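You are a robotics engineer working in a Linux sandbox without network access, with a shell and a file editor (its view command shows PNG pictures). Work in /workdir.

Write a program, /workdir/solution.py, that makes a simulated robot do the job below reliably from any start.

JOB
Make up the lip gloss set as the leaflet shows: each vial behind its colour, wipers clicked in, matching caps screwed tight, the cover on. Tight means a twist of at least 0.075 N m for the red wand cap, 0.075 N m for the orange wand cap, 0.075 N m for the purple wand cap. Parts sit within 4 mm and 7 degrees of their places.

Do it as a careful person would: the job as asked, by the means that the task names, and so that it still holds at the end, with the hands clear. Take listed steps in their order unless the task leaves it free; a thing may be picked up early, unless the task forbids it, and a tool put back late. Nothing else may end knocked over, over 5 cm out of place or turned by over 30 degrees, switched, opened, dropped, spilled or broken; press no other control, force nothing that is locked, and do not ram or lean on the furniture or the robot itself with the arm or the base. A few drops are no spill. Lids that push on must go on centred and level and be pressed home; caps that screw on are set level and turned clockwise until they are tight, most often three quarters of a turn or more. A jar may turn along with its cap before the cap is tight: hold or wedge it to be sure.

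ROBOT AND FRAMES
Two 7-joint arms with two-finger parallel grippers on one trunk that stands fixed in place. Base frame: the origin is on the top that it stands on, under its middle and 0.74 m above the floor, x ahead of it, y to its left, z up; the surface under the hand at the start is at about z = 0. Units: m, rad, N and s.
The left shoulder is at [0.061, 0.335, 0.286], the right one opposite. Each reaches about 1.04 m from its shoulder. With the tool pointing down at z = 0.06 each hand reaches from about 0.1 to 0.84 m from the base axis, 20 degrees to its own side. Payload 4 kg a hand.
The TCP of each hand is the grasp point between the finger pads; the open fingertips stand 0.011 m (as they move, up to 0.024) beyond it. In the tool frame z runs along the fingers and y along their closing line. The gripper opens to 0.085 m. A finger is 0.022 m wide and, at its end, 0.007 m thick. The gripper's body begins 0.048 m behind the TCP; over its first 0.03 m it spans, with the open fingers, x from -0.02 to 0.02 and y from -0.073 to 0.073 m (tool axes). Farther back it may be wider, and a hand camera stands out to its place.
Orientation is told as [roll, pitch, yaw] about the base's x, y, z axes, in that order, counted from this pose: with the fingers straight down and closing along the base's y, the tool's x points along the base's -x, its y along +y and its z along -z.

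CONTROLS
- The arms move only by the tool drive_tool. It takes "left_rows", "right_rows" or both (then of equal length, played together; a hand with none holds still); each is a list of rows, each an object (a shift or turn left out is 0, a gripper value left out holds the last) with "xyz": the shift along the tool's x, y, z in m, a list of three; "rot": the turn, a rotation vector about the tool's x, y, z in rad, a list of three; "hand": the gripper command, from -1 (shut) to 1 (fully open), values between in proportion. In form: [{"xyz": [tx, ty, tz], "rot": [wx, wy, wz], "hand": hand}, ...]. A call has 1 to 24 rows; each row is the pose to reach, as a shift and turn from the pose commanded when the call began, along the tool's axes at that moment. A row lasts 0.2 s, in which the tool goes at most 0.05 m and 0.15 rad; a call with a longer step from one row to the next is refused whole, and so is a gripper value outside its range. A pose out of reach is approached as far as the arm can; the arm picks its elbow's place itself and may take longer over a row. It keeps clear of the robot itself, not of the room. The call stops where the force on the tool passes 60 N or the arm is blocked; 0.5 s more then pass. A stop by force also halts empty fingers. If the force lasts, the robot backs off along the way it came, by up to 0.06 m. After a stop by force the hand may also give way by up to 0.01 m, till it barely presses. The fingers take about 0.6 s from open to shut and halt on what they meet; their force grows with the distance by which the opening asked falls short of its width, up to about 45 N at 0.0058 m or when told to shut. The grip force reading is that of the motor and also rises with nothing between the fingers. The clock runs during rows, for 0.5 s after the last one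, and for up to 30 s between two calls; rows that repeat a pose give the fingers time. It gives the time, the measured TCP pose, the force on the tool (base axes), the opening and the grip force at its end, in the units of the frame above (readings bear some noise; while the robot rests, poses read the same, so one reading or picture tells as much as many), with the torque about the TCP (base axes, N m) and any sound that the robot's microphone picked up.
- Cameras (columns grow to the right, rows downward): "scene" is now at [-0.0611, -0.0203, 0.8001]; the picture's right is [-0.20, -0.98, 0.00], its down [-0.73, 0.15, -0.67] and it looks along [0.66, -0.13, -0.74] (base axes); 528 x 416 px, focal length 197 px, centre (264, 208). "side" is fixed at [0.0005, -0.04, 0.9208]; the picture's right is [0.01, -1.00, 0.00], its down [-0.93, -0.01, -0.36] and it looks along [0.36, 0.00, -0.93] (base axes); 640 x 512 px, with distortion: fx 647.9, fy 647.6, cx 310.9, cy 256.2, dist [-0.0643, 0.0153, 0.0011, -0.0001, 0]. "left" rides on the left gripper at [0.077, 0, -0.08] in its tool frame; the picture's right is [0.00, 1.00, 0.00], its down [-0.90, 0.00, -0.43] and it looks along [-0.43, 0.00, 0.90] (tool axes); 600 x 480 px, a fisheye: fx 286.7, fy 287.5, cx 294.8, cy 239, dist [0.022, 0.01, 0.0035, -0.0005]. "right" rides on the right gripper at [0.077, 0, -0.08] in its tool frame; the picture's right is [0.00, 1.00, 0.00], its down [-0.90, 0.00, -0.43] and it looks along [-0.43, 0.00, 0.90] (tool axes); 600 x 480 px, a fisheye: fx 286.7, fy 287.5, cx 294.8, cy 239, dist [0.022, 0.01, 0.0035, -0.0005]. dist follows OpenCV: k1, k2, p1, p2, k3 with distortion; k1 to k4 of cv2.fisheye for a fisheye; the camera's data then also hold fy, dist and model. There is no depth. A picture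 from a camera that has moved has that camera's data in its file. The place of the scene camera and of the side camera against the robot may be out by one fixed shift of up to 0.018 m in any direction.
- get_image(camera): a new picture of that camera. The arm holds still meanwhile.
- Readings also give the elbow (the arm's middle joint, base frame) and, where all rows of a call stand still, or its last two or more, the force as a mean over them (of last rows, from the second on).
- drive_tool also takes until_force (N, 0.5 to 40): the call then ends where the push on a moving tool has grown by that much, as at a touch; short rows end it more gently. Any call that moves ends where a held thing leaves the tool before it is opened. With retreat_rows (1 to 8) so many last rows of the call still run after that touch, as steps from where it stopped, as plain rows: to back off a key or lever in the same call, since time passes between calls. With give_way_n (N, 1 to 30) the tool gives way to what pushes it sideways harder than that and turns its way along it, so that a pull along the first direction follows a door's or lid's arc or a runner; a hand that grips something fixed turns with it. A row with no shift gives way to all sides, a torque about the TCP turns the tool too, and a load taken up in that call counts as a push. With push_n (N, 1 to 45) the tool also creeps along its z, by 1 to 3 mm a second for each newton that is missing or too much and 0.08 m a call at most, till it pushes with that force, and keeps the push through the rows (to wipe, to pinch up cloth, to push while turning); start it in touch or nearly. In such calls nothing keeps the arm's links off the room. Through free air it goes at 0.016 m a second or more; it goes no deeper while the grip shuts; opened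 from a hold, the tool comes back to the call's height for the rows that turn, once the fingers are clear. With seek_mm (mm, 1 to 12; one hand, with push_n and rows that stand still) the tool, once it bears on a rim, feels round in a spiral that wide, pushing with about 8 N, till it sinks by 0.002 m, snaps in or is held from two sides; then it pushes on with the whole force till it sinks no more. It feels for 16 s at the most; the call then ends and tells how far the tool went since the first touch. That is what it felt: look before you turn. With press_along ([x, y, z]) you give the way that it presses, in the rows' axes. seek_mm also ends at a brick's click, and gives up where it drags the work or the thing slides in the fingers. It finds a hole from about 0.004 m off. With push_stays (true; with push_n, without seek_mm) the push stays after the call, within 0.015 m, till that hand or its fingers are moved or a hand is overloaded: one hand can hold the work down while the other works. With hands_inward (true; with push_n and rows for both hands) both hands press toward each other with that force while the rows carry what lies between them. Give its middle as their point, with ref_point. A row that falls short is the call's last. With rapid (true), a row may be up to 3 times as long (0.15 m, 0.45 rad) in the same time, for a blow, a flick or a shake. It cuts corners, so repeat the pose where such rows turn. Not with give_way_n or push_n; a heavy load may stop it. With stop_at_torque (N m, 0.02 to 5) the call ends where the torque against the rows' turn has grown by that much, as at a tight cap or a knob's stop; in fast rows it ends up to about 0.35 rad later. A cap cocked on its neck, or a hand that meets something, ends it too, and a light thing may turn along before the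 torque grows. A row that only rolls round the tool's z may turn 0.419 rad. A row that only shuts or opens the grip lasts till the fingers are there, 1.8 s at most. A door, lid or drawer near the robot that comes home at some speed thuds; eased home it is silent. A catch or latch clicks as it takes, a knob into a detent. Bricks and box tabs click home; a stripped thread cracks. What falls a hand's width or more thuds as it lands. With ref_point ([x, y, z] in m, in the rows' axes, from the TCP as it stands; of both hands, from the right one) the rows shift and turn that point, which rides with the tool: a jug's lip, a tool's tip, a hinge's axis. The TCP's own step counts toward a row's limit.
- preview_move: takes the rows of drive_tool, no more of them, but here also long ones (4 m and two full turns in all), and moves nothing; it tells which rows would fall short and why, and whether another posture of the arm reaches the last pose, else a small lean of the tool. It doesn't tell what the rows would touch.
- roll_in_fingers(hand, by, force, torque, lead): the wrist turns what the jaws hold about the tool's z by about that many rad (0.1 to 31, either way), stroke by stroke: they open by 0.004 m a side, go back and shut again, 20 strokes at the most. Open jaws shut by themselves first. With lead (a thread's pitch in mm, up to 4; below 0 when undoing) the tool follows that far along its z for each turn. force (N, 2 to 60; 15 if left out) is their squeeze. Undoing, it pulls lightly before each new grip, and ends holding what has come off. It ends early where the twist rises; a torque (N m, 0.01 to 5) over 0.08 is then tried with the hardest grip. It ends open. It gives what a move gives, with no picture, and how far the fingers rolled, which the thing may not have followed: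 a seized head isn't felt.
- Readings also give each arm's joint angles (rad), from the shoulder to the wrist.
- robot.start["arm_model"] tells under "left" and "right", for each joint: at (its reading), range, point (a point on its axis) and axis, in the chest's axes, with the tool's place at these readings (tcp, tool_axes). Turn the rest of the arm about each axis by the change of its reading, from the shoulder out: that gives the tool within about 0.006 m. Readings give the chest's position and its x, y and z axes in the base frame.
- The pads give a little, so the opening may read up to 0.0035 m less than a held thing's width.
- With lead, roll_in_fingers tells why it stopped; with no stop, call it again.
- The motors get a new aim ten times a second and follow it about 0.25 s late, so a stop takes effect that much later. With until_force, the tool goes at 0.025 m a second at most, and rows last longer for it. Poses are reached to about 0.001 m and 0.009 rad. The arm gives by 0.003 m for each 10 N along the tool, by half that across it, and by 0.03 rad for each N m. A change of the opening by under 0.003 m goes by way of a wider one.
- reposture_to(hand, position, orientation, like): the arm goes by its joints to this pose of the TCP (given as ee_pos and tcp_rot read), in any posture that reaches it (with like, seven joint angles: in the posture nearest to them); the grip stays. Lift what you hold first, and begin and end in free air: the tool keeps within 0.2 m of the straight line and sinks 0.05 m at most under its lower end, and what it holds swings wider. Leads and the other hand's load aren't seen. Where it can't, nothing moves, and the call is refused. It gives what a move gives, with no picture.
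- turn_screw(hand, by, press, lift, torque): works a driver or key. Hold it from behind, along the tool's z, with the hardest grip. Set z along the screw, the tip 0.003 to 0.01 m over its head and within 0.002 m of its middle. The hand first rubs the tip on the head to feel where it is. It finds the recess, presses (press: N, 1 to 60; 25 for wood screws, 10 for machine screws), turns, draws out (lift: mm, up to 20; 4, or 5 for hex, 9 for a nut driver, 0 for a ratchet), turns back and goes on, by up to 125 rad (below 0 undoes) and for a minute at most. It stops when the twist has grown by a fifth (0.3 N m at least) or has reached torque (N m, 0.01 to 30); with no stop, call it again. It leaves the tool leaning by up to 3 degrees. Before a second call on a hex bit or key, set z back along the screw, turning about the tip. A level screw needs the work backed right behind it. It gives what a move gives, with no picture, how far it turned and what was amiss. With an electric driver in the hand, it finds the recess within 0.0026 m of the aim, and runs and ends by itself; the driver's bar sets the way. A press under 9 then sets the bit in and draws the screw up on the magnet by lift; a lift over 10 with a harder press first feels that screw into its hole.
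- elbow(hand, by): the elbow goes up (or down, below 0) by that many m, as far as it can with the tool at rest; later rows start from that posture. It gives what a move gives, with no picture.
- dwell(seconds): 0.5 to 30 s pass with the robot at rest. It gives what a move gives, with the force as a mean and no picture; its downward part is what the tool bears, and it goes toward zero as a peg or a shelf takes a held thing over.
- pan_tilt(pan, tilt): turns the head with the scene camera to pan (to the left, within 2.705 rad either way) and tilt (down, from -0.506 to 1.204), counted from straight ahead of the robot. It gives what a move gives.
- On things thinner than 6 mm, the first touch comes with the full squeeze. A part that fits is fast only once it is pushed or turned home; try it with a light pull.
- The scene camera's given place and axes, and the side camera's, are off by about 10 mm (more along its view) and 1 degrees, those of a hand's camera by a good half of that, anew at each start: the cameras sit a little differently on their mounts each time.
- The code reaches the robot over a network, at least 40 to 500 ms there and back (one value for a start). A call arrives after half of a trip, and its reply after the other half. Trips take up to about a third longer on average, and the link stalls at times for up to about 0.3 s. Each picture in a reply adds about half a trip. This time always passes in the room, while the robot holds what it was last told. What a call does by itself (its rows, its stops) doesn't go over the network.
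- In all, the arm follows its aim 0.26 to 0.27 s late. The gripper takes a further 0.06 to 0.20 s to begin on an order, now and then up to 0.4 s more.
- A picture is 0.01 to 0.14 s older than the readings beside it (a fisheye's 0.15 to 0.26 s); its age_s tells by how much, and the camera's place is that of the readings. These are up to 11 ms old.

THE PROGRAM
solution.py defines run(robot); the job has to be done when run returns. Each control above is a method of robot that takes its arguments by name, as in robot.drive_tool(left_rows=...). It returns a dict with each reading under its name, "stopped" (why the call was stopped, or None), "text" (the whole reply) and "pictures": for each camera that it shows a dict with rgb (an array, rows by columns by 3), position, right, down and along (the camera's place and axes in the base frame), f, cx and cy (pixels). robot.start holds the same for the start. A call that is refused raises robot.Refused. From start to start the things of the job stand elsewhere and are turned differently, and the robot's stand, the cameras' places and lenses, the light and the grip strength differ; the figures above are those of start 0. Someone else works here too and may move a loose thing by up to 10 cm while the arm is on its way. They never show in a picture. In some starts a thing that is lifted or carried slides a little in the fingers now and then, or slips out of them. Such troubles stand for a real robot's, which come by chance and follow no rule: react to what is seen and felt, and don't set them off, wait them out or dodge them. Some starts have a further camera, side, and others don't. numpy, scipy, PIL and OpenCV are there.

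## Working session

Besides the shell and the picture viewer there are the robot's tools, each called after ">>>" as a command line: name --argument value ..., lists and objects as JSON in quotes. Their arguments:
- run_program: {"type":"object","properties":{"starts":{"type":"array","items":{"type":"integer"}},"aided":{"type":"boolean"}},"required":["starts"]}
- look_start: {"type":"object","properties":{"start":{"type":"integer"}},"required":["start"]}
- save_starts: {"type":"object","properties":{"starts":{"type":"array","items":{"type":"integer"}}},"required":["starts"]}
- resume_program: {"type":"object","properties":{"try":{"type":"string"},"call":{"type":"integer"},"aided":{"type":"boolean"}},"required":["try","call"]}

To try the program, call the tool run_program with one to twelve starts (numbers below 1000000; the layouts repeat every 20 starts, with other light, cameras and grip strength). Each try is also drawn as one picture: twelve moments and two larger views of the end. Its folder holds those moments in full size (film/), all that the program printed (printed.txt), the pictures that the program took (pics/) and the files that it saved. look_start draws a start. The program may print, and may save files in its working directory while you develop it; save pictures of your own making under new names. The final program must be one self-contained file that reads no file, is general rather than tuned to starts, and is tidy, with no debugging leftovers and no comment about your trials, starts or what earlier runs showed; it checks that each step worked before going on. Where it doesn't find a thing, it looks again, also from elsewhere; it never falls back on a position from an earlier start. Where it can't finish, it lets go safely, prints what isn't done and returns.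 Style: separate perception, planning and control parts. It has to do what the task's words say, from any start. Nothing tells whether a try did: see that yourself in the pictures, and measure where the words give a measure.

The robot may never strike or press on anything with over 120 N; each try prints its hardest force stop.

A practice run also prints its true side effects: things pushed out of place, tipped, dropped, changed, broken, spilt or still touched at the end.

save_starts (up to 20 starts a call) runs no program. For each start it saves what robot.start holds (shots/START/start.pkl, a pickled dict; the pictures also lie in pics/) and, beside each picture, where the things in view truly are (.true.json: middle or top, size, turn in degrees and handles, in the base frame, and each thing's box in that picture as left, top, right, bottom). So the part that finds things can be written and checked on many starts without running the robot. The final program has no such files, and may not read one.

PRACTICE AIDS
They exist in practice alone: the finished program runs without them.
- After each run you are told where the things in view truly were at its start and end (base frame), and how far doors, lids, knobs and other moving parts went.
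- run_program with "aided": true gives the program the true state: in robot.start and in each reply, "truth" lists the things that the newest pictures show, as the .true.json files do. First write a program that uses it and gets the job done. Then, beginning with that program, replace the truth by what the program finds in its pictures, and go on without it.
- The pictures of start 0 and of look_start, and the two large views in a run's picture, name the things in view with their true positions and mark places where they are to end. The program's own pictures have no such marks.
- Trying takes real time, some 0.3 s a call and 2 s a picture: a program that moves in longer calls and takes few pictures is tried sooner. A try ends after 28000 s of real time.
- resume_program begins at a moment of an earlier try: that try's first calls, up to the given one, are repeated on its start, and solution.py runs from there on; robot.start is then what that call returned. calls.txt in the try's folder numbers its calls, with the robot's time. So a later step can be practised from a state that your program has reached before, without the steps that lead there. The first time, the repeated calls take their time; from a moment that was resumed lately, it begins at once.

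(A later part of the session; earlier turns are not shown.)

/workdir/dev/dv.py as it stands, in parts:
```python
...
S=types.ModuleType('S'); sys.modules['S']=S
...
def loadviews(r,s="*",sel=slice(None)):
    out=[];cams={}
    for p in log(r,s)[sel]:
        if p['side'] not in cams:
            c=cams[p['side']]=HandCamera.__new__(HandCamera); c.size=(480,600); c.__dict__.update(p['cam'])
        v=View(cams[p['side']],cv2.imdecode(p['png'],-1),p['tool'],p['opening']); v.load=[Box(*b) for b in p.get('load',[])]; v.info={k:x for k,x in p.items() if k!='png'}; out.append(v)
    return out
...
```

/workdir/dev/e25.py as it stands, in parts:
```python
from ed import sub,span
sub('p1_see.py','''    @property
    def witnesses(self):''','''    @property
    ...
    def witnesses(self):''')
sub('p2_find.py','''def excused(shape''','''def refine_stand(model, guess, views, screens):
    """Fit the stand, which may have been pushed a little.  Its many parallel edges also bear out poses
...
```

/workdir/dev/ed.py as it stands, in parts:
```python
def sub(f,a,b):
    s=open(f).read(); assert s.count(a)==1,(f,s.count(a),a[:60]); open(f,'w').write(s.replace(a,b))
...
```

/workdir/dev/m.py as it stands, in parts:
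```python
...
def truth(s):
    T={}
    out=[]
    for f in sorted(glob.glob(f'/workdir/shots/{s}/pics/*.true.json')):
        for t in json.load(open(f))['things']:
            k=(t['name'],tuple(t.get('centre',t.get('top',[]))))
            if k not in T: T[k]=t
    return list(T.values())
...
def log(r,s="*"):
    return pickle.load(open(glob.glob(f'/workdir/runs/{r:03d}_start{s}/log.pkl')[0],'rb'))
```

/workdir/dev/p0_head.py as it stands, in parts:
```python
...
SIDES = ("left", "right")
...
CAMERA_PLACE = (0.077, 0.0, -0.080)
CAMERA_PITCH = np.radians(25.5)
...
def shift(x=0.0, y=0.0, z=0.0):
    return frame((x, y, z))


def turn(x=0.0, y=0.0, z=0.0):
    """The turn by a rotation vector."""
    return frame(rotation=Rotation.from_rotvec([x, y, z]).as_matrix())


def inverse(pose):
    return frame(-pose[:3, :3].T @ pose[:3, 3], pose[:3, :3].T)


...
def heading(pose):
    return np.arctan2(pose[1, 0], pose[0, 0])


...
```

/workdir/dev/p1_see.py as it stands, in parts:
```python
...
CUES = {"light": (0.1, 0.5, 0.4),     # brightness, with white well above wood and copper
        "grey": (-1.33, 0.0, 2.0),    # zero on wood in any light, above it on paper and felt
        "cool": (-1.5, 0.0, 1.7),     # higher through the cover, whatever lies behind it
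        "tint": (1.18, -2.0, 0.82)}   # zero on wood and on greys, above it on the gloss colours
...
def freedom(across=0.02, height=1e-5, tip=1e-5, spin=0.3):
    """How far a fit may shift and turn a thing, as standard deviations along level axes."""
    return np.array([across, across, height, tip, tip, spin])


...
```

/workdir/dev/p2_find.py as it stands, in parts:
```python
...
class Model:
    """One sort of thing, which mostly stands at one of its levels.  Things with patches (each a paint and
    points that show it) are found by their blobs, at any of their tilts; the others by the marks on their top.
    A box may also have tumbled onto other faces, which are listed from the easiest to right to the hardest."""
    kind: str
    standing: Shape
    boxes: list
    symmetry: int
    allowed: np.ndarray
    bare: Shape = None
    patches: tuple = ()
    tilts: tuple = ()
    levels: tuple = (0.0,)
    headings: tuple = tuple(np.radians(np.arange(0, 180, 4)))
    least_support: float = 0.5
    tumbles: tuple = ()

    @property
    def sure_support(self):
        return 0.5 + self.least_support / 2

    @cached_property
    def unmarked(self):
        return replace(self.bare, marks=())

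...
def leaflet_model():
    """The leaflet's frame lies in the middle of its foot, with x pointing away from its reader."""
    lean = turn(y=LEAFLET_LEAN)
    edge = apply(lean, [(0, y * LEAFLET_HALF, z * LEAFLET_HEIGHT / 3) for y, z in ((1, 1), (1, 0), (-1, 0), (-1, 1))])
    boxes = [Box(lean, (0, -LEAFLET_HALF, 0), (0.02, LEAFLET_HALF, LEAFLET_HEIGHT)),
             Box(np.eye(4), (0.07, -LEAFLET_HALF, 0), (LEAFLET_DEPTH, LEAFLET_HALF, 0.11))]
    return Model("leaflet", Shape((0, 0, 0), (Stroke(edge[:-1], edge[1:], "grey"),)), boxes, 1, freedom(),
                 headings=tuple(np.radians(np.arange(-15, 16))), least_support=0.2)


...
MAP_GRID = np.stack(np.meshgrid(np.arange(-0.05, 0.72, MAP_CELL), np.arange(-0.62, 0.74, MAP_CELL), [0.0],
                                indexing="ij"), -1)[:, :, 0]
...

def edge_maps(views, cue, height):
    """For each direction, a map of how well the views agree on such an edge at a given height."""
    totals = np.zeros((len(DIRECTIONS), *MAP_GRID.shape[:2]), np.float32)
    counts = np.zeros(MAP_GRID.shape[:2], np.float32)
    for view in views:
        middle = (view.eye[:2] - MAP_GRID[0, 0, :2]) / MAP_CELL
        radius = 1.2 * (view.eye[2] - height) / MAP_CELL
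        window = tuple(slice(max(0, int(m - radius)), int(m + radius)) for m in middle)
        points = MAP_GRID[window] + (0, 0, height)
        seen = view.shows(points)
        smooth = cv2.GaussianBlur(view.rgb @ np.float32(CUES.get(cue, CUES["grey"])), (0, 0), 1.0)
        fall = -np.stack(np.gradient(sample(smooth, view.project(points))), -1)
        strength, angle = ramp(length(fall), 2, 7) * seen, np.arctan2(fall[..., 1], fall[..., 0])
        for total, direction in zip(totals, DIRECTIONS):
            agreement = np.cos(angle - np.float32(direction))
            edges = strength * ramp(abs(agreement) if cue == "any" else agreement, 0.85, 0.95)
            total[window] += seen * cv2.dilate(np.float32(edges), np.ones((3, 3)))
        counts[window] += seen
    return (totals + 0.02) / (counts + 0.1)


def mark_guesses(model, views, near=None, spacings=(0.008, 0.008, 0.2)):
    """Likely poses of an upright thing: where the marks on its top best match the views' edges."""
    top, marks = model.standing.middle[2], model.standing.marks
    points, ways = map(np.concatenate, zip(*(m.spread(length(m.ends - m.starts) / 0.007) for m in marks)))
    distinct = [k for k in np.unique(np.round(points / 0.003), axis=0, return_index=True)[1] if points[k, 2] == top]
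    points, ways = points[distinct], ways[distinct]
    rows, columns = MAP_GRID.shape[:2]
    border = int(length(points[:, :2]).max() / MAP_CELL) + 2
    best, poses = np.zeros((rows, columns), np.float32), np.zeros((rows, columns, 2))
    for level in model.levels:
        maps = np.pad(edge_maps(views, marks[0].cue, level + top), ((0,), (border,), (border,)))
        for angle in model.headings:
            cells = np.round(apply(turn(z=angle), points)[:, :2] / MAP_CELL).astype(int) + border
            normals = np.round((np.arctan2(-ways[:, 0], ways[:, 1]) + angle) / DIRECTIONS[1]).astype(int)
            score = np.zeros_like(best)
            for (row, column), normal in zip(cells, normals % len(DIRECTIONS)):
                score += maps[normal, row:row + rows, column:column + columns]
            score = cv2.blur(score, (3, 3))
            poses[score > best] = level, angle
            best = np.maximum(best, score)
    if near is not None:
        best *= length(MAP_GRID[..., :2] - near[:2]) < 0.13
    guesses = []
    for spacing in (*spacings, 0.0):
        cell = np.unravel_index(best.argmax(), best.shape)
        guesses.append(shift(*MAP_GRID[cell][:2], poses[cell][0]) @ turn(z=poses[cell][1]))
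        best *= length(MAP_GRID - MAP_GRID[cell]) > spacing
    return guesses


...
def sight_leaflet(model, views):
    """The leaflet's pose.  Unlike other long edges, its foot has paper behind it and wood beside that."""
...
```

```bash
cd /workdir/dev; cat > t51.py <<'E'
from dv import *
import inspect
from multiprocessing import Pool
src=open('p2_find.py').read(); a=src.index('def mark_guesses'); b=src.index('    if near is not None:',a)
exec(src[a:b].replace('def mark_guesses','def mark_map')+'    return best/len(points)\n',S.__dict__)
def one(d):
    r,s=os.path.basename(d[:-8]).split('_start'); r,s=int(r),int(s)
    V=loadviews(r,s,slice(0,12)); t=[t for t in truth(s%20) if 'leaflet' in t['name']][0]; tx=t['centre'][0]-.096
    out=f'{r} {s} x {tx:.3f}'
    for k in (1,3,5):
        S.CUES['grey']=np.array((-1.33,0,2.))/k
        B=S.mark_map(leaflet_model(),V); X=MAP_GRID[...,0]; near=abs(X-tx)<.015; far=abs(X-tx)>.03
        c=np.unravel_index((B*near).argmax(),B.shape); f=np.unravel_index((B*far).argmax(),B.shape)
        out+=' | %.2f (%3.0f %4.0f) vs %.2f (%4.0f)'%(B[c],(X[c]-tx)*1e3,(MAP_GRID[c][1]-t['centre'][1])*1e3,B[f],(X[f]-tx)*1e3)
    return out
D=sorted(glob.glob('/workdir/runs/037*/log.pkl')+glob.glob('/workdir/runs/02[4569]*/log.pkl'))
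with Pool(2) as p:
    for o in p.imap(one,D): print(o,flush=True)
E
time OMP_NUM_THREADS=1 python t51.py
```

```text
24 40 x 0.522 | 0.98 (  2    0) vs 0.73 (-324) | 0.98 (  4    0) vs 0.41 (-194) | 0.94 (  4    0) vs 0.25 (-206)
24 41 x 0.443 | 0.98 (  3    6) vs 0.83 (-293) | 0.97 (  3    6) vs 0.44 (-185) | 0.94 (  3    6) vs 0.26 ( 145)
24 42 x 0.515 | 0.98 (  5    3) vs 0.78 (-317) | 0.97 (  5    3) vs 0.39 (-207) | 0.88 (  5    3) vs 0.24 ( 143)
24 43 x 0.460 | 0.98 (  2    2) vs 0.72 (-310) | 0.96 (  2    6) vs 0.41 (-216) | 0.86 (  2    4) vs 0.26 ( 160)
24 45 x 0.522 | 0.98 (  2   -6) vs 0.83 (-324) | 0.96 (  4    0) vs 0.43 (-238) | 0.89 (  4    4) vs 0.25 (-234)
24 46 x 0.405 | 0.99 (  1    1) vs 0.90 ( 223) | 0.96 (  1   -5) vs 0.49 ( 227) | 0.89 (  1   -1) vs 0.26 ( 227)
24 47 x 0.472 | 0.98 (  2    4) vs 0.86 (-324) | 0.94 (  4    0) vs 0.42 (-238) | 0.88 (  2    4) vs 0.23 (-238)
24 48 x 0.464 | 0.98 (  2    0) vs 0.83 (-342) | 0.98 (  2    0) vs 0.47 ( 134) | 0.93 (  2    0) vs 0.44 ( 132)
25 49 x 0.468 | 0.98 (  2   -3) vs 0.66 (-318) | 0.96 (  2   -5) vs 0.32 ( 130) | 0.85 (  2    5) vs 0.27 ( 140)
25 50 x 0.447 | 0.99 (  3    3) vs 0.81 (-323) | 0.97 (  3    7) vs 0.43 (-227) | 0.90 (  3    9) vs 0.39 ( 131)
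25 51 x 0.449 | 0.98 (  3   -3) vs 0.62 (-251) | 0.98 (  3   -3) vs 0.40 (-203) | 0.86 (  3   -7) vs 0.24 ( 175)
25 52 x 0.414 | 0.99 (  2   -6) vs 0.77 (-312) | 0.97 (  2   -8) vs 0.36 (-230) | 0.89 (  2  -12) vs 0.21 ( 242)
25 53 x 0.472 | 0.98 (  2    0) vs 0.90 (-320) | 0.98 (  2    0) vs 0.46 ( 134) | 0.96 (  2    0) vs 0.41 ( 134)
25 55 x 0.453 | 0.99 (  1    0) vs 0.76 (-301) | 0.98 (  3    4) vs 0.45 (-225) | 0.93 (  3    6) vs 0.37 ( 125)
25 56 x 0.406 | 0.98 (  2   -2) vs 0.71 (-304) | 0.93 (  2  -10) vs 0.41 (-210) | 0.82 (  2  -10) vs 0.22 ( 218)
25 57 x 0.359 | 0.98 (  1    6) vs 0.81 ( 225) | 0.95 (  1    8) vs 0.49 ( 223) | 0.84 (  1    4) vs 0.26 ( 111)
26 1082 x 0.515 | 0.98 (  3    3) vs 0.71 ( -53) | 0.95 (  3   -5) vs 0.41 (-207) | 0.83 (  5   15) vs 0.24 (-207)
26 2303 x 0.460 | 0.98 (  2   10) vs 0.79 (-310) | 0.95 (  2    0) vs 0.46 (-218) | 0.85 (  4   28) vs 0.30 (-218)
26 51744 x 0.468 | 0.98 (  2    0) vs 0.77 (-318) | 0.93 (  4    0) vs 0.43 ( 130) | 0.89 (  4    0) vs 0.39 ( 130)
26 58 x 0.458 | 0.98 (  2  -12) vs 0.92 (-334) | 0.96 (  2    0) vs 0.50 ( 140) | 0.86 (  2    4) vs 0.36 ( 140)
26 59 x 0.416 | 0.99 (  2    3) vs 0.85 (-314) | 0.97 (  2    5) vs 0.39 (-192) | 0.91 (  2    7) vs 0.24 (  40)
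26 64 x 0.468 | 0.98 (  2    0) vs 0.91 (-318) | 0.96 (  4    0) vs 0.39 (-196) | 0.82 (  4    0) vs 0.30 ( 134)
26 74 x 0.347 | 0.98 ( -1    0) vs 0.95 ( 235) | 0.95 (  1    2) vs 0.48 ( 235) | 0.82 (  1   10) vs 0.24 (  33)
26 777714 x 0.347 | 0.98 ( -1    0) vs 0.95 ( 235) | 0.95 (  1    4) vs 0.34 (  31) | 0.84 (  1    8) vs 0.25 (  31)
29 60 x 0.522 | 0.98 (  4   -2) vs 0.86 (-374) | 0.98 (  4    0) vs 0.44 (-194) | 0.89 (  4    0) vs 0.32 (-210)
29 61 x 0.443 | 0.99 (  1    6) vs 0.85 (-295) | 0.96 (  1    6) vs 0.42 (-185) | 0.89 (  3    8) vs 0.25 ( 175)
29 62 x 0.515 | 0.97 (  5    7) vs 0.85 (-317) | 0.94 (  5    5) vs 0.42 (-207) | 0.83 (  5    3) vs 0.26 (-207)
29 63 x 0.460 | 0.98 (  2    6) vs 0.58 (-310) | 0.95 (  2   10) vs 0.40 (-216) | 0.83 (  2    8) vs 0.25 ( 130)
29 65 x 0.522 | 0.97 (  2   -6) vs 0.88 (-324) | 0.96 (  4    4) vs 0.39 (-222) | 0.82 (  4    4) vs 0.23 (-186)
29 66 x 0.405 | 0.99 (  1   -1) vs 0.71 (-331) | 0.97 (  1   -3) vs 0.43 ( 227) | 0.84 (  1    3) vs 0.23 ( 227)
29 67 x 0.472 | 0.98 (  2    2) vs 0.75 (-324) | 0.98 (  2    2) vs 0.44 (-236) | 0.93 (  2    2) vs 0.26 (-236)
29 68 x 0.464 | 0.98 (  2    0) vs 0.78 (-314) | 0.98 (  2    0) vs 0.46 ( 140) | 0.93 (  2    0) vs 0.43 ( 140)
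37 78 x 0.458 | 0.98 (  2  -10) vs 0.77 ( -46) | 0.97 (  2   -6) vs 0.50 ( 140) | 0.91 (  2   -2) vs 0.47 ( 138)
37 79 x 0.416 | 0.99 (  2    3) vs 0.71 ( 214) | 0.96 (  2    9) vs 0.53 ( 216) | 0.89 (  2    7) vs 0.29 ( 216)
37 80 x 0.522 | 0.98 (  4    0) vs 0.75 (-348) | 0.97 (  4   -2) vs 0.41 (-202) | 0.86 (  4    0) vs 0.25 (-210)
37 81 x 0.443 | 0.99 (  3    2) vs 0.87 (-295) | 0.95 (  3    6) vs 0.43 (-185) | 0.86 (  3   10) vs 0.23 ( 209)
37 82 x 0.515 | 0.98 (  5    3) vs 0.74 (-317) | 0.96 (  5    3) vs 0.40 (-207) | 0.90 (  5    1) vs 0.23 (-207)
37 83 x 0.460 | 0.98 (  2    4) vs 0.78 (-312) | 0.94 (  2    0) vs 0.42 (-216) | 0.81 (  4   20) vs 0.23 ( 182)
37 84 x 0.468 | 0.98 (  2    2) vs 0.85 (-318) | 0.98 (  2    0) vs 0.39 (-208) | 0.92 (  2    0) vs 0.34 ( 134)
37 85 x 0.522 | 0.98 (  2   -8) vs 0.87 (-324) | 0.96 (  4    4) vs 0.42 (-238) | 0.84 (  4    4) vs 0.23 (-188)
37 86 x 0.405 | 0.99 (  1   -5) vs 0.71 ( 227) | 0.95 (  1   -3) vs 0.47 ( 227) | 0.78 (  1    5) vs 0.24 ( 227)
37 87 x 0.472 | 0.98 (  0    2) vs 0.91 (-324) | 0.98 (  2    2) vs 0.45 (-236) | 0.94 (  2    4) vs 0.27 (-236)
37 88 x 0.464 | 0.70 ( -4 -150) vs 0.75 (-340) | 0.53 ( -6   -8) vs 0.44 ( 124) | 0.51 ( -6   -8) vs 0.42 ( 122)
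37 91 x 0.449 | 0.98 (  3   -5) vs 0.94 (-327) | 0.96 (  3   -9) vs 0.44 (-209) | 0.88 (  3   -7) vs 0.26 (-205)
real	2m32.602s
user	4m53.329s
sys	0m3.399s
```

```bash
cd /workdir/dev; cat ed.py; cat > e26.py <<'E'
from ed import *
sub('p1_see.py','''        "cool": (-1.5''','''        "paper": (-0.38, 0.0, 0.57),  # the same, but too faint to raise the wood's grain
        "cool": (-1.5''')
sub('p2_find.py','''    A box may also have tumbled onto other faces, which are listed from the easiest to right to the hardest."""''',
'''    Views may disagree on those marks by a blur of so many cells of the map.
    A box may also have tumbled onto other faces, which are listed from the easiest to right to the hardest."""''')
sub('p2_find.py','''    least_support: float = 0.5
    tumbles''','''    least_support: float = 0.5
    blur: int = 3
    tumbles''')
sub('p2_find.py','''edge[1:], "grey"),)), boxes, 1, freedom(),
                 headings=tuple(np.radians(np.arange(-15, 16))), least_support=0.2)''','''edge[1:], "paper"),)), boxes, 1, freedom(),
                 headings=tuple(np.radians(np.arange(-15, 16))), least_support=0.2, blur=9)''')
sub('p2_find.py','def edge_maps(views, cue, height):','def edge_maps(views, cue, height, blur):')
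sub('p2_find.py','np.ones((3, 3)))\n        counts','np.ones((blur, blur)))\n        counts')
sub('p2_find.py','marks[0].cue, level + top), (','marks[0].cue, level + top, model.blur), (')
sub('p2_find.py','score = cv2.blur(score, (3, 3))','score = cv2.blur(score, (model.blur, model.blur))')
E
python e26.py; sed -n 175,260p p1_see.py; grep -n "leaflet" p3_scene.py p6_job.py p4_plan.py
```

```text
def sub(f,a,b):
    s=open(f).read(); assert s.count(a)==1,(f,s.count(a),a[:60]); open(f,'w').write(s.replace(a,b))
def span(f,a,z,b):
    s=open(f).read(); assert s.count(a)==1,(f,s.count(a),a); i=s.index(a); j=s.index(z,i+1) if z else len(s); open(f,'w').write(s[:i]+b+s[j:])
    def marks_in_sight(self, eye):
        if self.clear:
            return [mark for mark in self.marks if abs(unit(eye - mark.starts[0])[2]) > 0.2]
        return self.marks if unit(eye - self.middle)[2] > 0.4 else ()

    def outline(self, eye, spacing=0.0105):
        """Points at an angular spacing, their directions and the cue, for each stroke in sight."""
        rims = [silhouette(corners, eye, cue) for corners, cue in self.bodies]
        for k, stroke in enumerate((*rims, *self.marks_in_sight(eye))):
            angles = length(unit(stroke.ends - eye) - unit(stroke.starts - eye))
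            points, ways = stroke.spread(angles / spacing - 1)
            free = np.ones(len(points), bool)
            for rim in rims:
                if k < len(rims) and rim is not stroke:
                    free &= ~rim.surrounds(eye, points)
            yield points[free], ways[free], stroke.cue


@dataclass
class Edges:
    """Points of an outline (in the thing's frame) and the picture's edges matched to them."""
    view: View
    points: np.ndarray
    pixels: np.ndarray
    normals: np.ndarray
    found: np.ndarray

    def misses(self, pose):
        """How many pixels each point lies outside its edge."""
        return ((self.view.project(apply(pose, self.points)) - self.pixels) * self.normals).sum(1)

    def slopes(self, pose, pivot):
        """How the misses change as the points shift and turn along the axes of a pivot pose."""
        points = apply(pose, self.points)
        moved = self.view.project(points[:, None] + 1e-5 * pivot[:3, :3].T)
        along = ((moved - self.view.project(points)[:, None]) * self.normals[:, None]).sum(-1) / 1e-5
        return np.c_[along, np.cross(apply(inverse(pivot), points), along)]


def nearest_edges(view, pixels, normals, cue, reach):
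    """Along each normal, the offset of the likeliest edge within reach, and whether there is one."""
    per_pixel, margin = 4, 10
    offsets = np.arange(-int(reach * per_pixel) - margin, int(reach * per_pixel) + margin + 1) / per_pixel
    lines = pixels[:, None] + offsets[:, None] * normals[:, None]
    aside = np.c_[normals[:, 1], -normals[:, 0]][:, None]
    profiles = sum(sample(view.rgb, lines + k * aside) for k in (-1, 0, 1)) / 3
    fall = -gaussian_filter1d(profiles, 0.65 * per_pixel, axis=1, order=1) * per_pixel
    fall = length(fall) if cue in ("any", "bold") else fall @ CUES.get(cue, CUES["tint"])
    peaks = (fall >= np.roll(fall, 1, 1)) & (fall > np.roll(fall, -1, 1)) & (abs(offsets) <= reach)
    peaks &= fall > {"light": 4.0, "any": 2.5, "bold": 5.0}.get(cue, 2.0)
    if cue in COLOURS:
        paint = sample(view.paint[cue], lines) / 255
        tint = paint * (profiles @ CUES["tint"]) / (profiles.sum(-1) + 1)
        (paint_in, paint_out), (tint_in, tint_out) = ((np.roll(a, 6, 1), np.roll(a, -margin, 1)) for a in (paint, tint))
        peaks &= (paint_in - paint_out > 0.3) | (paint_in > 0.9) & (tint_out < 0.6 * tint_in)
    merit = peaks * np.sqrt(abs(fall)) * np.exp(-0.5 * (offsets / reach) ** 2)
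    rows, best = np.arange(len(pixels)), merit.argmax(1)
    before, at, after = (fall[rows, best + k] for k in (-1, 0, 1))
    between = np.clip(0.5 * (before - after) / np.minimum(before - 2 * at + after, -1e-6), -1, 1)
    return offsets[best] + between / per_pixel, merit[rows, best] > 0


def match_edges(view, shape, pose, reach, screens=()):
    columns = [[np.zeros((0, 3))], [np.zeros((0, 2))], [np.zeros((0, 2))], [np.zeros(0, bool)]]
    screens = [*screens, *(box.moved(pose) for box in shape.riders)]
    for points, ways, cue in shape.outline(apply(inverse(pose), view.eye)):
        seen = view.shows(apply(pose, points), screens)
        if seen.any():
            points, ways = points[seen], ways[seen]
            pixels = view.project(apply(pose, points))
            tangents = unit(view.project(apply(pose, points + 1e-3 * ways)) - pixels)
            normals = np.c_[-tangents[:, 1], tangents[:, 0]]
            offsets, found = nearest_edges(view, pixels, normals, cue, reach)
            for column, values in zip(columns, (points, pixels + offsets[:, None] * normals, normals, found)):
                column.append(values)
    return Edges(view, *map(np.concatenate, columns))


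@dataclass
class Fit:
    """A fitted pose with the edges that each view offered."""
    pose: np.ndarray
    edges: list

    @cached_property
    def hits(self):
p3_scene.py:45:def room_boxes(leaflet):
p3_scene.py:46:    """The robot's fixed parts, the shelf over the leaflet, the walls behind it and to its left,
p3_scene.py:48:    x, y = leaflet[:2, 3]
p3_scene.py:52:    margin = block(0, LEAFLET_HALF, 0.07, LEAFLET_HEIGHT).grown(0.013).moved(leaflet @ turn(y=LEAFLET_LEAN))
p3_scene.py:61:        self.leaflet = Thing("leaflet", leaflet_model(), NEAREST_LEAFLET)
p3_scene.py:73:        things = (self.leaflet, self.stand, *self.parts, self.vial_board, self.wand_board)
p3_scene.py:77:        """Boxes that may hide a thing; they are wide enough to blot out its twins and the leaflet's pictures."""
p3_scene.py:78:        margins = {thing.name: 0.005, self.leaflet.name: 0.012}
p3_scene.py:112:        """Boxes in which a thing's middle can't be: the leaflet's footprint, the rack, the stand and its parts."""
p3_scene.py:113:        boxes = [Box(self.leaflet.pose, (0.012, -LEAFLET_HALF, -1), (LEAFLET_DEPTH, LEAFLET_HALF, 1))]
p3_scene.py:137:        self.put(self.leaflet, sight_leaflet(self.leaflet.model, views))
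p6_job.py:336:        """Get a first idea of where the leaflet and the stand are."""
p6_job.py:339:        scene.leaflet.pose = sight_leaflet(scene.leaflet.model, self.views)
p4_plan.py:322:        obstacles += [TABLE, *room_boxes(self.scene.leaflet.pose)]
```

```bash
cd /workdir/dev; cat > t51.py <<'E'
from dv import *
from multiprocessing import Pool
src=open('p2_find.py').read(); a=src.index('def mark_guesses'); b=src.index('    if near is not None:',a)
exec(src[a:b].replace('def mark_guesses','def mark_map')+'    return best/len(points)\n',S.__dict__)
def one(d):
    r,s=os.path.basename(d[:-8]).split('_start'); r,s=int(r),int(s)
    V=loadviews(r,s,slice(0,22)); t=[t for t in truth(s%20) if 'leaflet' in t['name']][0]
    T=shift(*t['centre'][:2])@turn(z=np.radians(t['yaw']+90))@shift(-.094); tx=T[0,3]
    out=f'{r} {s} x {tx:.3f}'
    B=S.mark_map(leaflet_model(),V[:12]); X=MAP_GRID[...,0]; near=abs(X-tx)<.015; far=abs(X-tx)>.05
    c=np.unravel_index((B*near).argmax(),B.shape); f=np.unravel_index((B*far).argmax(),B.shape)
    out+=' | %.2f vs %.2f (%4.0f)'%(B[c],B[f],(X[f]-tx)*1e3)
    def err(P): E=inverse(T)@P; return ' | %3.0f %3.0f %2.0f'%(E[0,3]*1e3,E[1,3]*1e3,np.degrees(heading(E)))
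    out+=err(sight_leaflet(leaflet_model(),V[:12]))
    L=log(r,s)
    for side in SIDES:
        later=[p for p in L[22:] if p['side']==side]
        if later: next(v for v in V if v.info['side']==side).camera.__dict__.update(later[0]['cam'])
    out+=err(sight_leaflet(leaflet_model(),V))
    return out
D=sorted(glob.glob('/workdir/runs/037*/log.pkl'))+sorted(glob.glob('/workdir/runs/02[4569]*/log.pkl'))
with Pool(2) as p:
    for o in p.imap(one,D): print(o,flush=True)
E
time OMP_NUM_THREADS=1 python t51.py; sed -n 1,135p p1_see.py
```

```text
37 78 x 0.460 | 0.98 vs 0.57 ( 132) |  -0  -7  0 |  -0   1  0
37 79 x 0.418 | 0.98 vs 0.48 (-196) |  -0   2  0 |  -0  -0  0
37 80 x 0.524 | 0.97 vs 0.44 (-200) |   2   2  0 |   0   0  0
37 81 x 0.445 | 0.97 vs 0.43 (  51) |   1   8  0 |   1  12  0
37 82 x 0.517 | 0.97 vs 0.43 (-205) |   3  -4 -0 |   3  -4 -0
37 83 x 0.462 | 0.96 vs 0.42 (-216) |   1   9  1 |   2   5 -0
37 84 x 0.470 | 0.98 vs 0.44 (-210) |   0   2  0 |   2  -2  0
37 85 x 0.524 | 0.97 vs 0.50 (-238) |   2   6  0 |   2   6  0
37 86 x 0.407 | 0.96 vs 0.41 (-243) |  -1  -7 -0 |   1   7 -0
37 87 x 0.474 | 0.98 vs 0.52 (-234) |   0  -2  0 |   0  -2  0
37 88 x 0.466 | 0.71 vs 0.49 ( 122) |   2  -4 -4 |   2  -4 -4
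37 91 x 0.451 | 0.97 vs 0.45 (-225) |   1  -2 -0 |   1  -6 -0
24 40 x 0.524 | 0.98 vs 0.45 (-200) |   2   0  0 |   0   0  0
24 41 x 0.445 | 0.97 vs 0.48 (  51) |   1   6  0 |   1   8  0
24 42 x 0.517 | 0.97 vs 0.41 (-205) |   3  -2 -0 |   3  -4 -0
24 43 x 0.462 | 0.97 vs 0.42 (-216) |   0  -5  1 |   2   5 -0
24 45 x 0.524 | 0.96 vs 0.53 (-240) |   2   8  0 |   2   6  0
24 46 x 0.407 | 0.97 vs 0.43 ( 221) |  -1  -5 -0 |   1  -5 -0
24 47 x 0.474 | 0.96 vs 0.47 (-234) |   2  -2  0 |   2  -4  0
24 48 x 0.466 | 0.97 vs 0.52 ( 126) |   0  -4  0 |   2   2  0
25 49 x 0.470 | 0.97 vs 0.36 ( 164) |   0  -7  1 |   0   5  1
25 50 x 0.449 | 0.98 vs 0.45 (-229) |   1   4  0 |   1  -8  0
25 51 x 0.451 | 0.98 vs 0.38 (-209) |   1   8 -0 |   1   0 -0
25 52 x 0.416 | 0.98 vs 0.44 (-114) |  -0  -3  0 |  -0  -3  0
25 53 x 0.474 | 0.98 vs 0.52 (-198) |   0  -2  0 |   0  -4  0
25 55 x 0.455 | 0.97 vs 0.49 (-225) |   1   2 -0 |   1   2 -0
25 56 x 0.408 | 0.97 vs 0.48 (-210) |  -0  -7 -0 |  -0  -7 -0
25 57 x 0.361 | 0.97 vs 0.47 ( -89) |  -1   3  1 |  -1  -3  0
26 1082 x 0.517 | 0.97 vs 0.43 (-205) |   3   2 -0 |   3  -2 -0
26 2303 x 0.462 | 0.96 vs 0.47 (-216) |  -0  -1  1 |   2   5  1
26 51744 x 0.470 | 0.97 vs 0.51 ( 124) |   2   2  0 |   2   0  0
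26 58 x 0.460 | 0.97 vs 0.57 ( 132) |   2  -3  0 |   1  -9  0
26 59 x 0.418 | 0.98 vs 0.46 (-194) |   0  -2 -1 |   0  -2 -1
26 64 x 0.470 | 0.97 vs 0.43 (-202) |   2   2  0 |   2   4  0
26 74 x 0.349 | 0.97 vs 0.41 (  51) |  -1   4 -0 |  -1  -6 -0
26 777714 x 0.349 | 0.97 vs 0.45 (  63) |  -1   4 -0 |  -1   2 -0
29 60 x 0.524 | 0.97 vs 0.48 (-198) |   2   0  0 |   0  -4  0
29 61 x 0.445 | 0.97 vs 0.43 (  51) |   1  10  0 |  -1  12  0
29 62 x 0.517 | 0.96 vs 0.45 (-209) |   3   0  1 |   3  -6 -0
29 63 x 0.462 | 0.96 vs 0.39 (-216) |   0  -3  1 |   2   5 -0
29 65 x 0.524 | 0.96 vs 0.44 (-194) |   2  14  0 |   2   6  0
29 66 x 0.407 | 0.98 vs 0.42 (-219) |  -1  -3 -0 |   1   7 -0
29 67 x 0.474 | 0.98 vs 0.50 (-232) |   0  -6  0 |   0  -6  0
29 68 x 0.466 | 0.98 vs 0.54 ( 130) |   0  -8  0 |   2   2  0
# ======================================================================================
# Perception: cameras and pictures
# ======================================================================================

TABLE_COLOUR = np.array([139.0, 120.0, 92.5])
HUES = {"red": (-17, 20), "orange": (-53, -24), "purple": (32, 80)}
CUES = {"light": (0.1, 0.5, 0.4),     # brightness, with white well above wood and copper
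        "grey": (-1.33, 0.0, 2.0),    # zero on wood in any light, above it on paper and felt
        "paper": (-0.38, 0.0, 0.57),  # the same, but too faint to raise the wood's grain
        "cool": (-1.5, 0.0, 1.7),     # higher through the cover, whatever lies behind it
        "tint": (1.18, -2.0, 0.82)}   # zero on wood and on greys, above it on the gloss colours


class HandCamera:
    """A fisheye on a gripper.  Its mount and its colour balance are learnt during the run."""

    def __init__(self, picture):
        self.focal = np.array([picture["f"], picture["fy"]])
        self.centre = np.array([picture["cx"], picture["cy"]])
        self.size = picture["rgb"].shape[:2]
        self.warp = np.r_[np.asarray(picture["dist"])[::-1], 1.0]
        self.mount = shift(*CAMERA_PLACE) @ turn(y=-CAMERA_PITCH) @ turn(z=np.pi / 2)
        self.gain = None

    def balance(self, rgb):
        """Set the gains from the table's wood, which fills most of a picture from above."""
        pixels = cv2.blur(rgb[:len(rgb) * 5 // 8], (5, 5)).reshape(-1, 3) + 1.0
        red, blue = np.log(pixels[:, [0, 2]] / pixels[:, [1]]).T
        lit = pixels[:, 1] > 30
        warmth = red - blue
        wood = lit & (abs(warmth - np.percentile(warmth[lit], 65)) < 0.15)
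        level = np.median(pixels[wood, 1]) * np.exp([np.median(red[wood]), 0, np.median(blue[wood])])
        self.gain = (TABLE_COLOUR / level).astype(np.float32)

    def pixels(self, points):
        radius = length(points[..., :2]) + 1e-12
        angle = np.arctan2(radius, points[..., 2])
        scale = angle * np.polyval(self.warp, angle ** 2) / radius
        return self.centre + self.focal * points[..., :2] * scale[..., None]

    def rays(self, pixels):
        flat = (np.asarray(pixels, float) - self.centre) / self.focal
        angle = radius = length(flat)
        for _ in range(6):
            angle = radius / np.polyval(self.warp, angle ** 2)
        return np.concatenate([unit(flat) * np.sin(angle)[..., None], np.cos(angle)[..., None]], -1)


def sample(image, pixels):
    """Bilinear samples of an image at an array of pixel places."""
    grid = np.asarray(pixels, np.float32)
    rows = grid.reshape(len(grid), -1, 2)
    values = cv2.remap(image, rows, None, cv2.INTER_LINEAR, borderMode=cv2.BORDER_REPLICATE)
    return values.reshape(grid.shape[:-1] + image.shape[2:])


class Viewpoint:
    """A hand camera at a tool pose, with the hand and its load in front of it."""

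    def __init__(self, camera, tool, opening, load=()):
        self.camera, self.tool, self.opening = camera, tool, opening
        self.hand = [box.grown(0.0005).moved(tool) for box in finger_boxes(opening)]
        self.load = [box.moved(tool) for box in load]

    @property
    def pose(self):
        return self.tool @ self.camera.mount

    @property
    def eye(self):
        return self.pose[:3, 3]

    def project(self, points):
        return self.camera.pixels(apply(inverse(self.pose), points))

    def rays(self, pixels):
        return self.camera.rays(pixels) @ self.pose[:3, :3].T

    def shows(self, points, screens=()):
        """For each point, whether it is in the picture and behind neither the hand nor a screen."""
        pixels = self.project(points)
        rows, columns = self.camera.size
        seen = ((pixels > 4) & (pixels < (columns - 5, 0.88 * rows))).all(-1)
        seen &= length((pixels - self.camera.centre) / self.camera.focal) < 1.1
        for box in (*self.hand, *self.load, *screens):
            seen &= ~box.hides(self.eye, points)
        return seen


class View(Viewpoint):
    """A picture with the viewpoint that it was taken from."""

    def __init__(self, camera, rgb, tool, opening, load=()):
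        super().__init__(camera, tool, opening, load)
        if camera.gain is None:
            camera.balance(rgb)
        self.rgb = rgb.astype(np.float32) * camera.gain

    def unloaded(self):
        """The same view, in which the hand's load counts as hiding nothing."""
        view = copy.copy(self)
        view.load = []
        return view

    @cached_property
    def paint(self):
        """For white and for each gloss colour, how much each pixel looks like it (0 to 255)."""
        smooth = cv2.GaussianBlur(self.rgb, (0, 0), 0.7)
        logs = np.log(smooth + 3)
        red, blue = logs[..., 0] - logs[..., 1], logs[..., 2] - logs[..., 1]
        hue = np.degrees(np.arctan2(blue, red))
        vivid = ramp(red + 0.48 * blue, 0.08, 0.17) * ramp(logs.max(-1), np.log(28), np.log(40))
        paint = {colour: vivid * ramp(hue, low - 4, low) * ramp(hue, high + 4, high)
                 for colour, (low, high) in HUES.items()}
        around = cv2.medianBlur(np.uint8(np.minimum(smooth[..., 2], 255)), 51)
        pale = (1 - vivid) * ramp(red - blue, 0.25, 0.15)
        paint["white"] = pale * ramp(smooth[..., 2] / (around + 10.0), 1.1, 1.3)
        return {name: np.uint8(255 * share) for name, share in paint.items()}

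    @cached_property
    def haze(self):
        """The paints, blurred so that thin fringes fade and near misses still count."""
        return {name: cv2.GaussianBlur(share, (0, 0), 2.0) for name, share in self.paint.items()}


# ======================================================================================
# Perception: outlines and their fit to pictures
# ======================================================================================

@dataclass
class Stroke:
    """Directed edges in a thing's frame.  The cue names the image that is stronger on their
    left as seen; "any" stands for a change of colour of either sign, and "bold" for a strong one."""
    starts: np.ndarray
    ends: np.ndarray
real	2m4.476s
user	3m59.367s
sys	0m2.898s
```

```bash
cd /workdir/dev; grep -n "cam" dbg.py | head; cat > t51.py <<'E'
from dv import *
from multiprocessing import Pool
src=open('p2_find.py').read(); a=src.index('def mark_guesses'); b=src.index('    if near is not None:',a)
exec(src[a:b].replace('def mark_guesses','def mark_map')+'    return best/len(points)\n',S.__dict__)
def one(d):
    r,s=os.path.basename(d[:-8]).split('_start'); r,s=int(r),int(s)
    V=loadviews(r,s,slice(0,12)); t=[t for t in truth(s%20) if 'leaflet' in t['name']][0]
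    for v in V: v.camera.mount=shift(*CAMERA_PLACE) @ turn(y=-CAMERA_PITCH) @ turn(z=np.pi / 2)
    T=shift(*t['centre'][:2])@turn(z=np.radians(t['yaw']+90))@shift(-.094); tx=T[0,3]
    out=f'{r} {s} x {tx:.3f}'
    def err(P): E=inverse(T)@P; return ' : %3.0f %3.0f %2.0f'%(E[0,3]*1e3,E[1,3]*1e3,np.degrees(heading(E)))
    for k,bl in ((1,3),(3.5,9),(3.5,15)):
        S.CUES['paper']=np.array((-1.33,0,2.))/k; m=replace(leaflet_model(),blur=bl)
        B=S.mark_map(m,V); X=MAP_GRID[...,0]; near=abs(X-tx)<.02; far=abs(X-tx)>.06
        c=np.unravel_index((B*near).argmax(),B.shape); f=np.unravel_index((B*far).argmax(),B.shape)
        out+=' | %.2f vs %.2f'%(B[c],B[f])+err(sight_leaflet(m,V))
    return out
D=sorted(glob.glob('/workdir/runs/037*/log.pkl'))+sorted(glob.glob('/workdir/runs/02[4569]*/log.pkl'))
with Pool(2) as p:
    for o in p.imap(one,D): print(o,flush=True)
E
time OMP_NUM_THREADS=1 python t51.py
```

```text
30:    _LOG.append(dict(side=self.side,png=cv2.imencode('.png',np.clip(v.rgb/v.camera.gain+.5,0,255).astype(np.uint8))[1],tool=v.tool,opening=v.opening,cam=v.camera.__dict__,truth=_STATE.get('truth'),who=_STATE['who'],call=_STATE['n'],
37 78 x 0.460 | 0.79 vs 0.75 :   2  11  3 | 0.80 vs 0.45 :   0   9  3 | 0.89 vs 0.60 :   9  -8 -1
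37 79 x 0.418 | 0.81 vs 0.69 :   2   4  1 | 0.86 vs 0.46 :   2   8  1 | 0.93 vs 0.57 :   4   6  1
37 80 x 0.524 | 0.97 vs 0.64 :   6  -8  0 | 0.96 vs 0.41 :   8  -4  0 | 0.97 vs 0.49 :   8   4  0
37 81 x 0.445 | 0.98 vs 0.86 :  -3   4  0 | 0.94 vs 0.43 :  -3   2  0 | 0.96 vs 0.54 :  -1  10  0
37 82 x 0.517 | 0.92 vs 0.67 :  13  -5  1 | 0.90 vs 0.38 :  13  -5  1 | 0.94 vs 0.49 :  13  -5  1
37 83 x 0.462 | 0.83 vs 0.71 :  11  18  1 | 0.81 vs 0.39 :  11  26  1 | 0.88 vs 0.46 :  11  26  1
37 84 x 0.470 | 0.89 vs 0.59 :   6  10  0 | 0.87 vs 0.45 :   2  12 -2 | 0.91 vs 0.52 :   2  12 -2
37 85 x 0.524 | 0.92 vs 0.67 :   2   0 -2 | 0.89 vs 0.50 :   2  -2 -2 | 0.92 vs 0.60 :   2   0 -2
37 86 x 0.407 | 0.89 vs 0.56 :  -1  -1  1 | 0.90 vs 0.37 :  -1   1 -0 | 0.95 vs 0.51 :  -1   5 -0
37 87 x 0.474 | 0.94 vs 0.89 :  -2   6  2 | 0.87 vs 0.50 :  -6  12  0 | 0.92 vs 0.58 :  -2  -4  2
37 88 x 0.466 | 0.70 vs 0.75 : -342  14 -1 | 0.71 vs 0.49 :   2  -4 -4 | 0.84 vs 0.56 :   4  -8 -4
37 91 x 0.451 | 0.86 vs 0.80 :   3  -4 -0 | 0.87 vs 0.43 :   1   0 -0 | 0.92 vs 0.48 :   3  -2 -0
24 40 x 0.524 | 0.98 vs 0.62 :   0   6  0 | 0.97 vs 0.45 :  -2   4  0 | 0.97 vs 0.52 :  -2   2  0
24 41 x 0.445 | 0.86 vs 0.62 :  13   0  0 | 0.81 vs 0.44 :  11  10 -1 | 0.88 vs 0.62 :  11  14 -1
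24 42 x 0.517 | 0.60 vs 0.66 :   7  -4 -5 | 0.63 vs 0.33 :   3 -10 -5 | 0.78 vs 0.47 :   5  -8 -4
24 43 x 0.462 | 0.97 vs 0.62 :   2   1  1 | 0.94 vs 0.40 :  -0   3  1 | 0.96 vs 0.44 :  -0   3  1
24 45 x 0.524 | 0.80 vs 0.60 :  10  12 -1 | 0.78 vs 0.52 :   8  26  0 | 0.86 vs 0.63 :   8  12  0
24 46 x 0.407 | 0.95 vs 0.79 :   3   3  1 | 0.90 vs 0.45 :   3   5  1 | 0.94 vs 0.55 :   3   5  1
24 47 x 0.474 | 0.92 vs 0.73 :  10  -8 -1 | 0.88 vs 0.45 :  10  -4  0 | 0.93 vs 0.54 :  10  -6 -1
24 48 x 0.466 | 0.75 vs 0.75 :   2 -10 -3 | 0.79 vs 0.50 :   2 -10 -3 | 0.88 vs 0.57 :   4 -10 -3
25 49 x 0.470 | 0.84 vs 0.53 :  -2   1  2 | 0.85 vs 0.36 :  -4   3  1 | 0.90 vs 0.40 :  -2   1  2
25 50 x 0.449 | 0.75 vs 0.62 :   1   2  2 | 0.78 vs 0.43 :  -1   6  2 | 0.89 vs 0.58 :   1   6  2
25 51 x 0.451 | 0.87 vs 0.46 :   1  -6 -0 | 0.85 vs 0.36 :  -1   2 -0 | 0.92 vs 0.45 :  -1   0 -0
25 52 x 0.416 | 0.98 vs 0.78 :  -2  -5  0 | 0.98 vs 0.44 :  -2   5  0 | 0.98 vs 0.60 :  -2   5  0
25 53 x 0.474 | 0.97 vs 0.60 :   0  -6  0 | 0.95 vs 0.51 :   0   0  0 | 0.96 vs 0.60 :   0   2  0
25 55 x 0.455 | 0.98 vs 0.74 :   1  -2 -1 | 0.95 vs 0.49 :  -1  -8 -0 | 0.97 vs 0.56 :   1   4 -0
25 56 x 0.408 | 0.69 vs 0.65 :   8   5 -1 | 0.76 vs 0.38 :   8  -5 -2 | 0.87 vs 0.51 :   8   3 -2
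25 57 x 0.361 | 0.90 vs 0.82 :  -1   3  1 | 0.92 vs 0.47 :  -1   1  1 | 0.97 vs 0.63 :   1  -1  1
26 1082 x 0.517 | 0.97 vs 0.71 :  -9  -2 -0 | 0.97 vs 0.42 :  -9  -4  1 | 0.97 vs 0.47 :  -9  -4  1
26 2303 x 0.462 | 0.96 vs 0.59 :  10   6  1 | 0.93 vs 0.44 :  10   2  1 | 0.96 vs 0.50 :  11  12  1
26 51744 x 0.470 | 0.89 vs 0.52 :  -2  -2 -1 | 0.84 vs 0.50 :  -4  -4 -2 | 0.89 vs 0.56 :  -4  -6 -2
26 58 x 0.460 | 0.96 vs 0.59 :   4   5  0 | 0.94 vs 0.57 :   2   9  0 | 0.95 vs 0.62 :   4  -1 -1
26 59 x 0.418 | 0.99 vs 0.83 :  -2  -4 -1 | 0.98 vs 0.49 :  -2  -2  0 | 0.98 vs 0.58 :  -2  -2  0
26 64 x 0.470 | 0.98 vs 0.91 :   2   0  0 | 0.98 vs 0.44 :   2   4  0 | 0.97 vs 0.48 :   2   4  0
26 74 x 0.349 | 0.97 vs 0.94 :  -1   0 -0 | 0.96 vs 0.40 :   1   0 -0 | 0.97 vs 0.58 :   1   0 -0
26 777714 x 0.349 | 0.82 vs 0.94 :  -1  -2 -0 | 0.88 vs 0.42 :  -1   2 -0 | 0.94 vs 0.59 :   3  12  1
29 60 x 0.524 | 0.98 vs 0.80 :   4  -4  0 | 0.95 vs 0.46 :   4  -2  0 | 0.96 vs 0.53 :   4  -2  0
29 61 x 0.445 | 0.91 vs 0.71 :   1   2  0 | 0.90 vs 0.39 :   3  10  0 | 0.95 vs 0.51 :   3  10  0
29 62 x 0.517 | 0.86 vs 0.73 :  13   5 -0 | 0.85 vs 0.38 :   5 -10 -1 | 0.91 vs 0.46 :   5 -10 -1
29 63 x 0.462 | 0.96 vs 0.57 :  -2   7  1 | 0.93 vs 0.39 :  -3   9  1 | 0.95 vs 0.43 :  -3   9  1
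29 65 x 0.524 | 0.97 vs 0.75 :   8   8 -1 | 0.91 vs 0.43 :   8   6 -1 | 0.93 vs 0.52 :   8   6 -1
29 66 x 0.407 | 0.88 vs 0.65 :  -3   1  1 | 0.89 vs 0.37 :  -3   3  1 | 0.93 vs 0.56 :  -3   3  1
29 67 x 0.474 | 0.91 vs 0.55 :   0  -2  0 | 0.91 vs 0.50 :  -2  16  0 | 0.94 vs 0.58 :   0  16 -1
29 68 x 0.466 | 0.94 vs 0.61 :   6  12  2 | 0.92 vs 0.57 :   6   0  1 | 0.94 vs 0.61 :   6  -2  1
real	3m40.411s
user	7m8.050s
sys	0m2.827s
```

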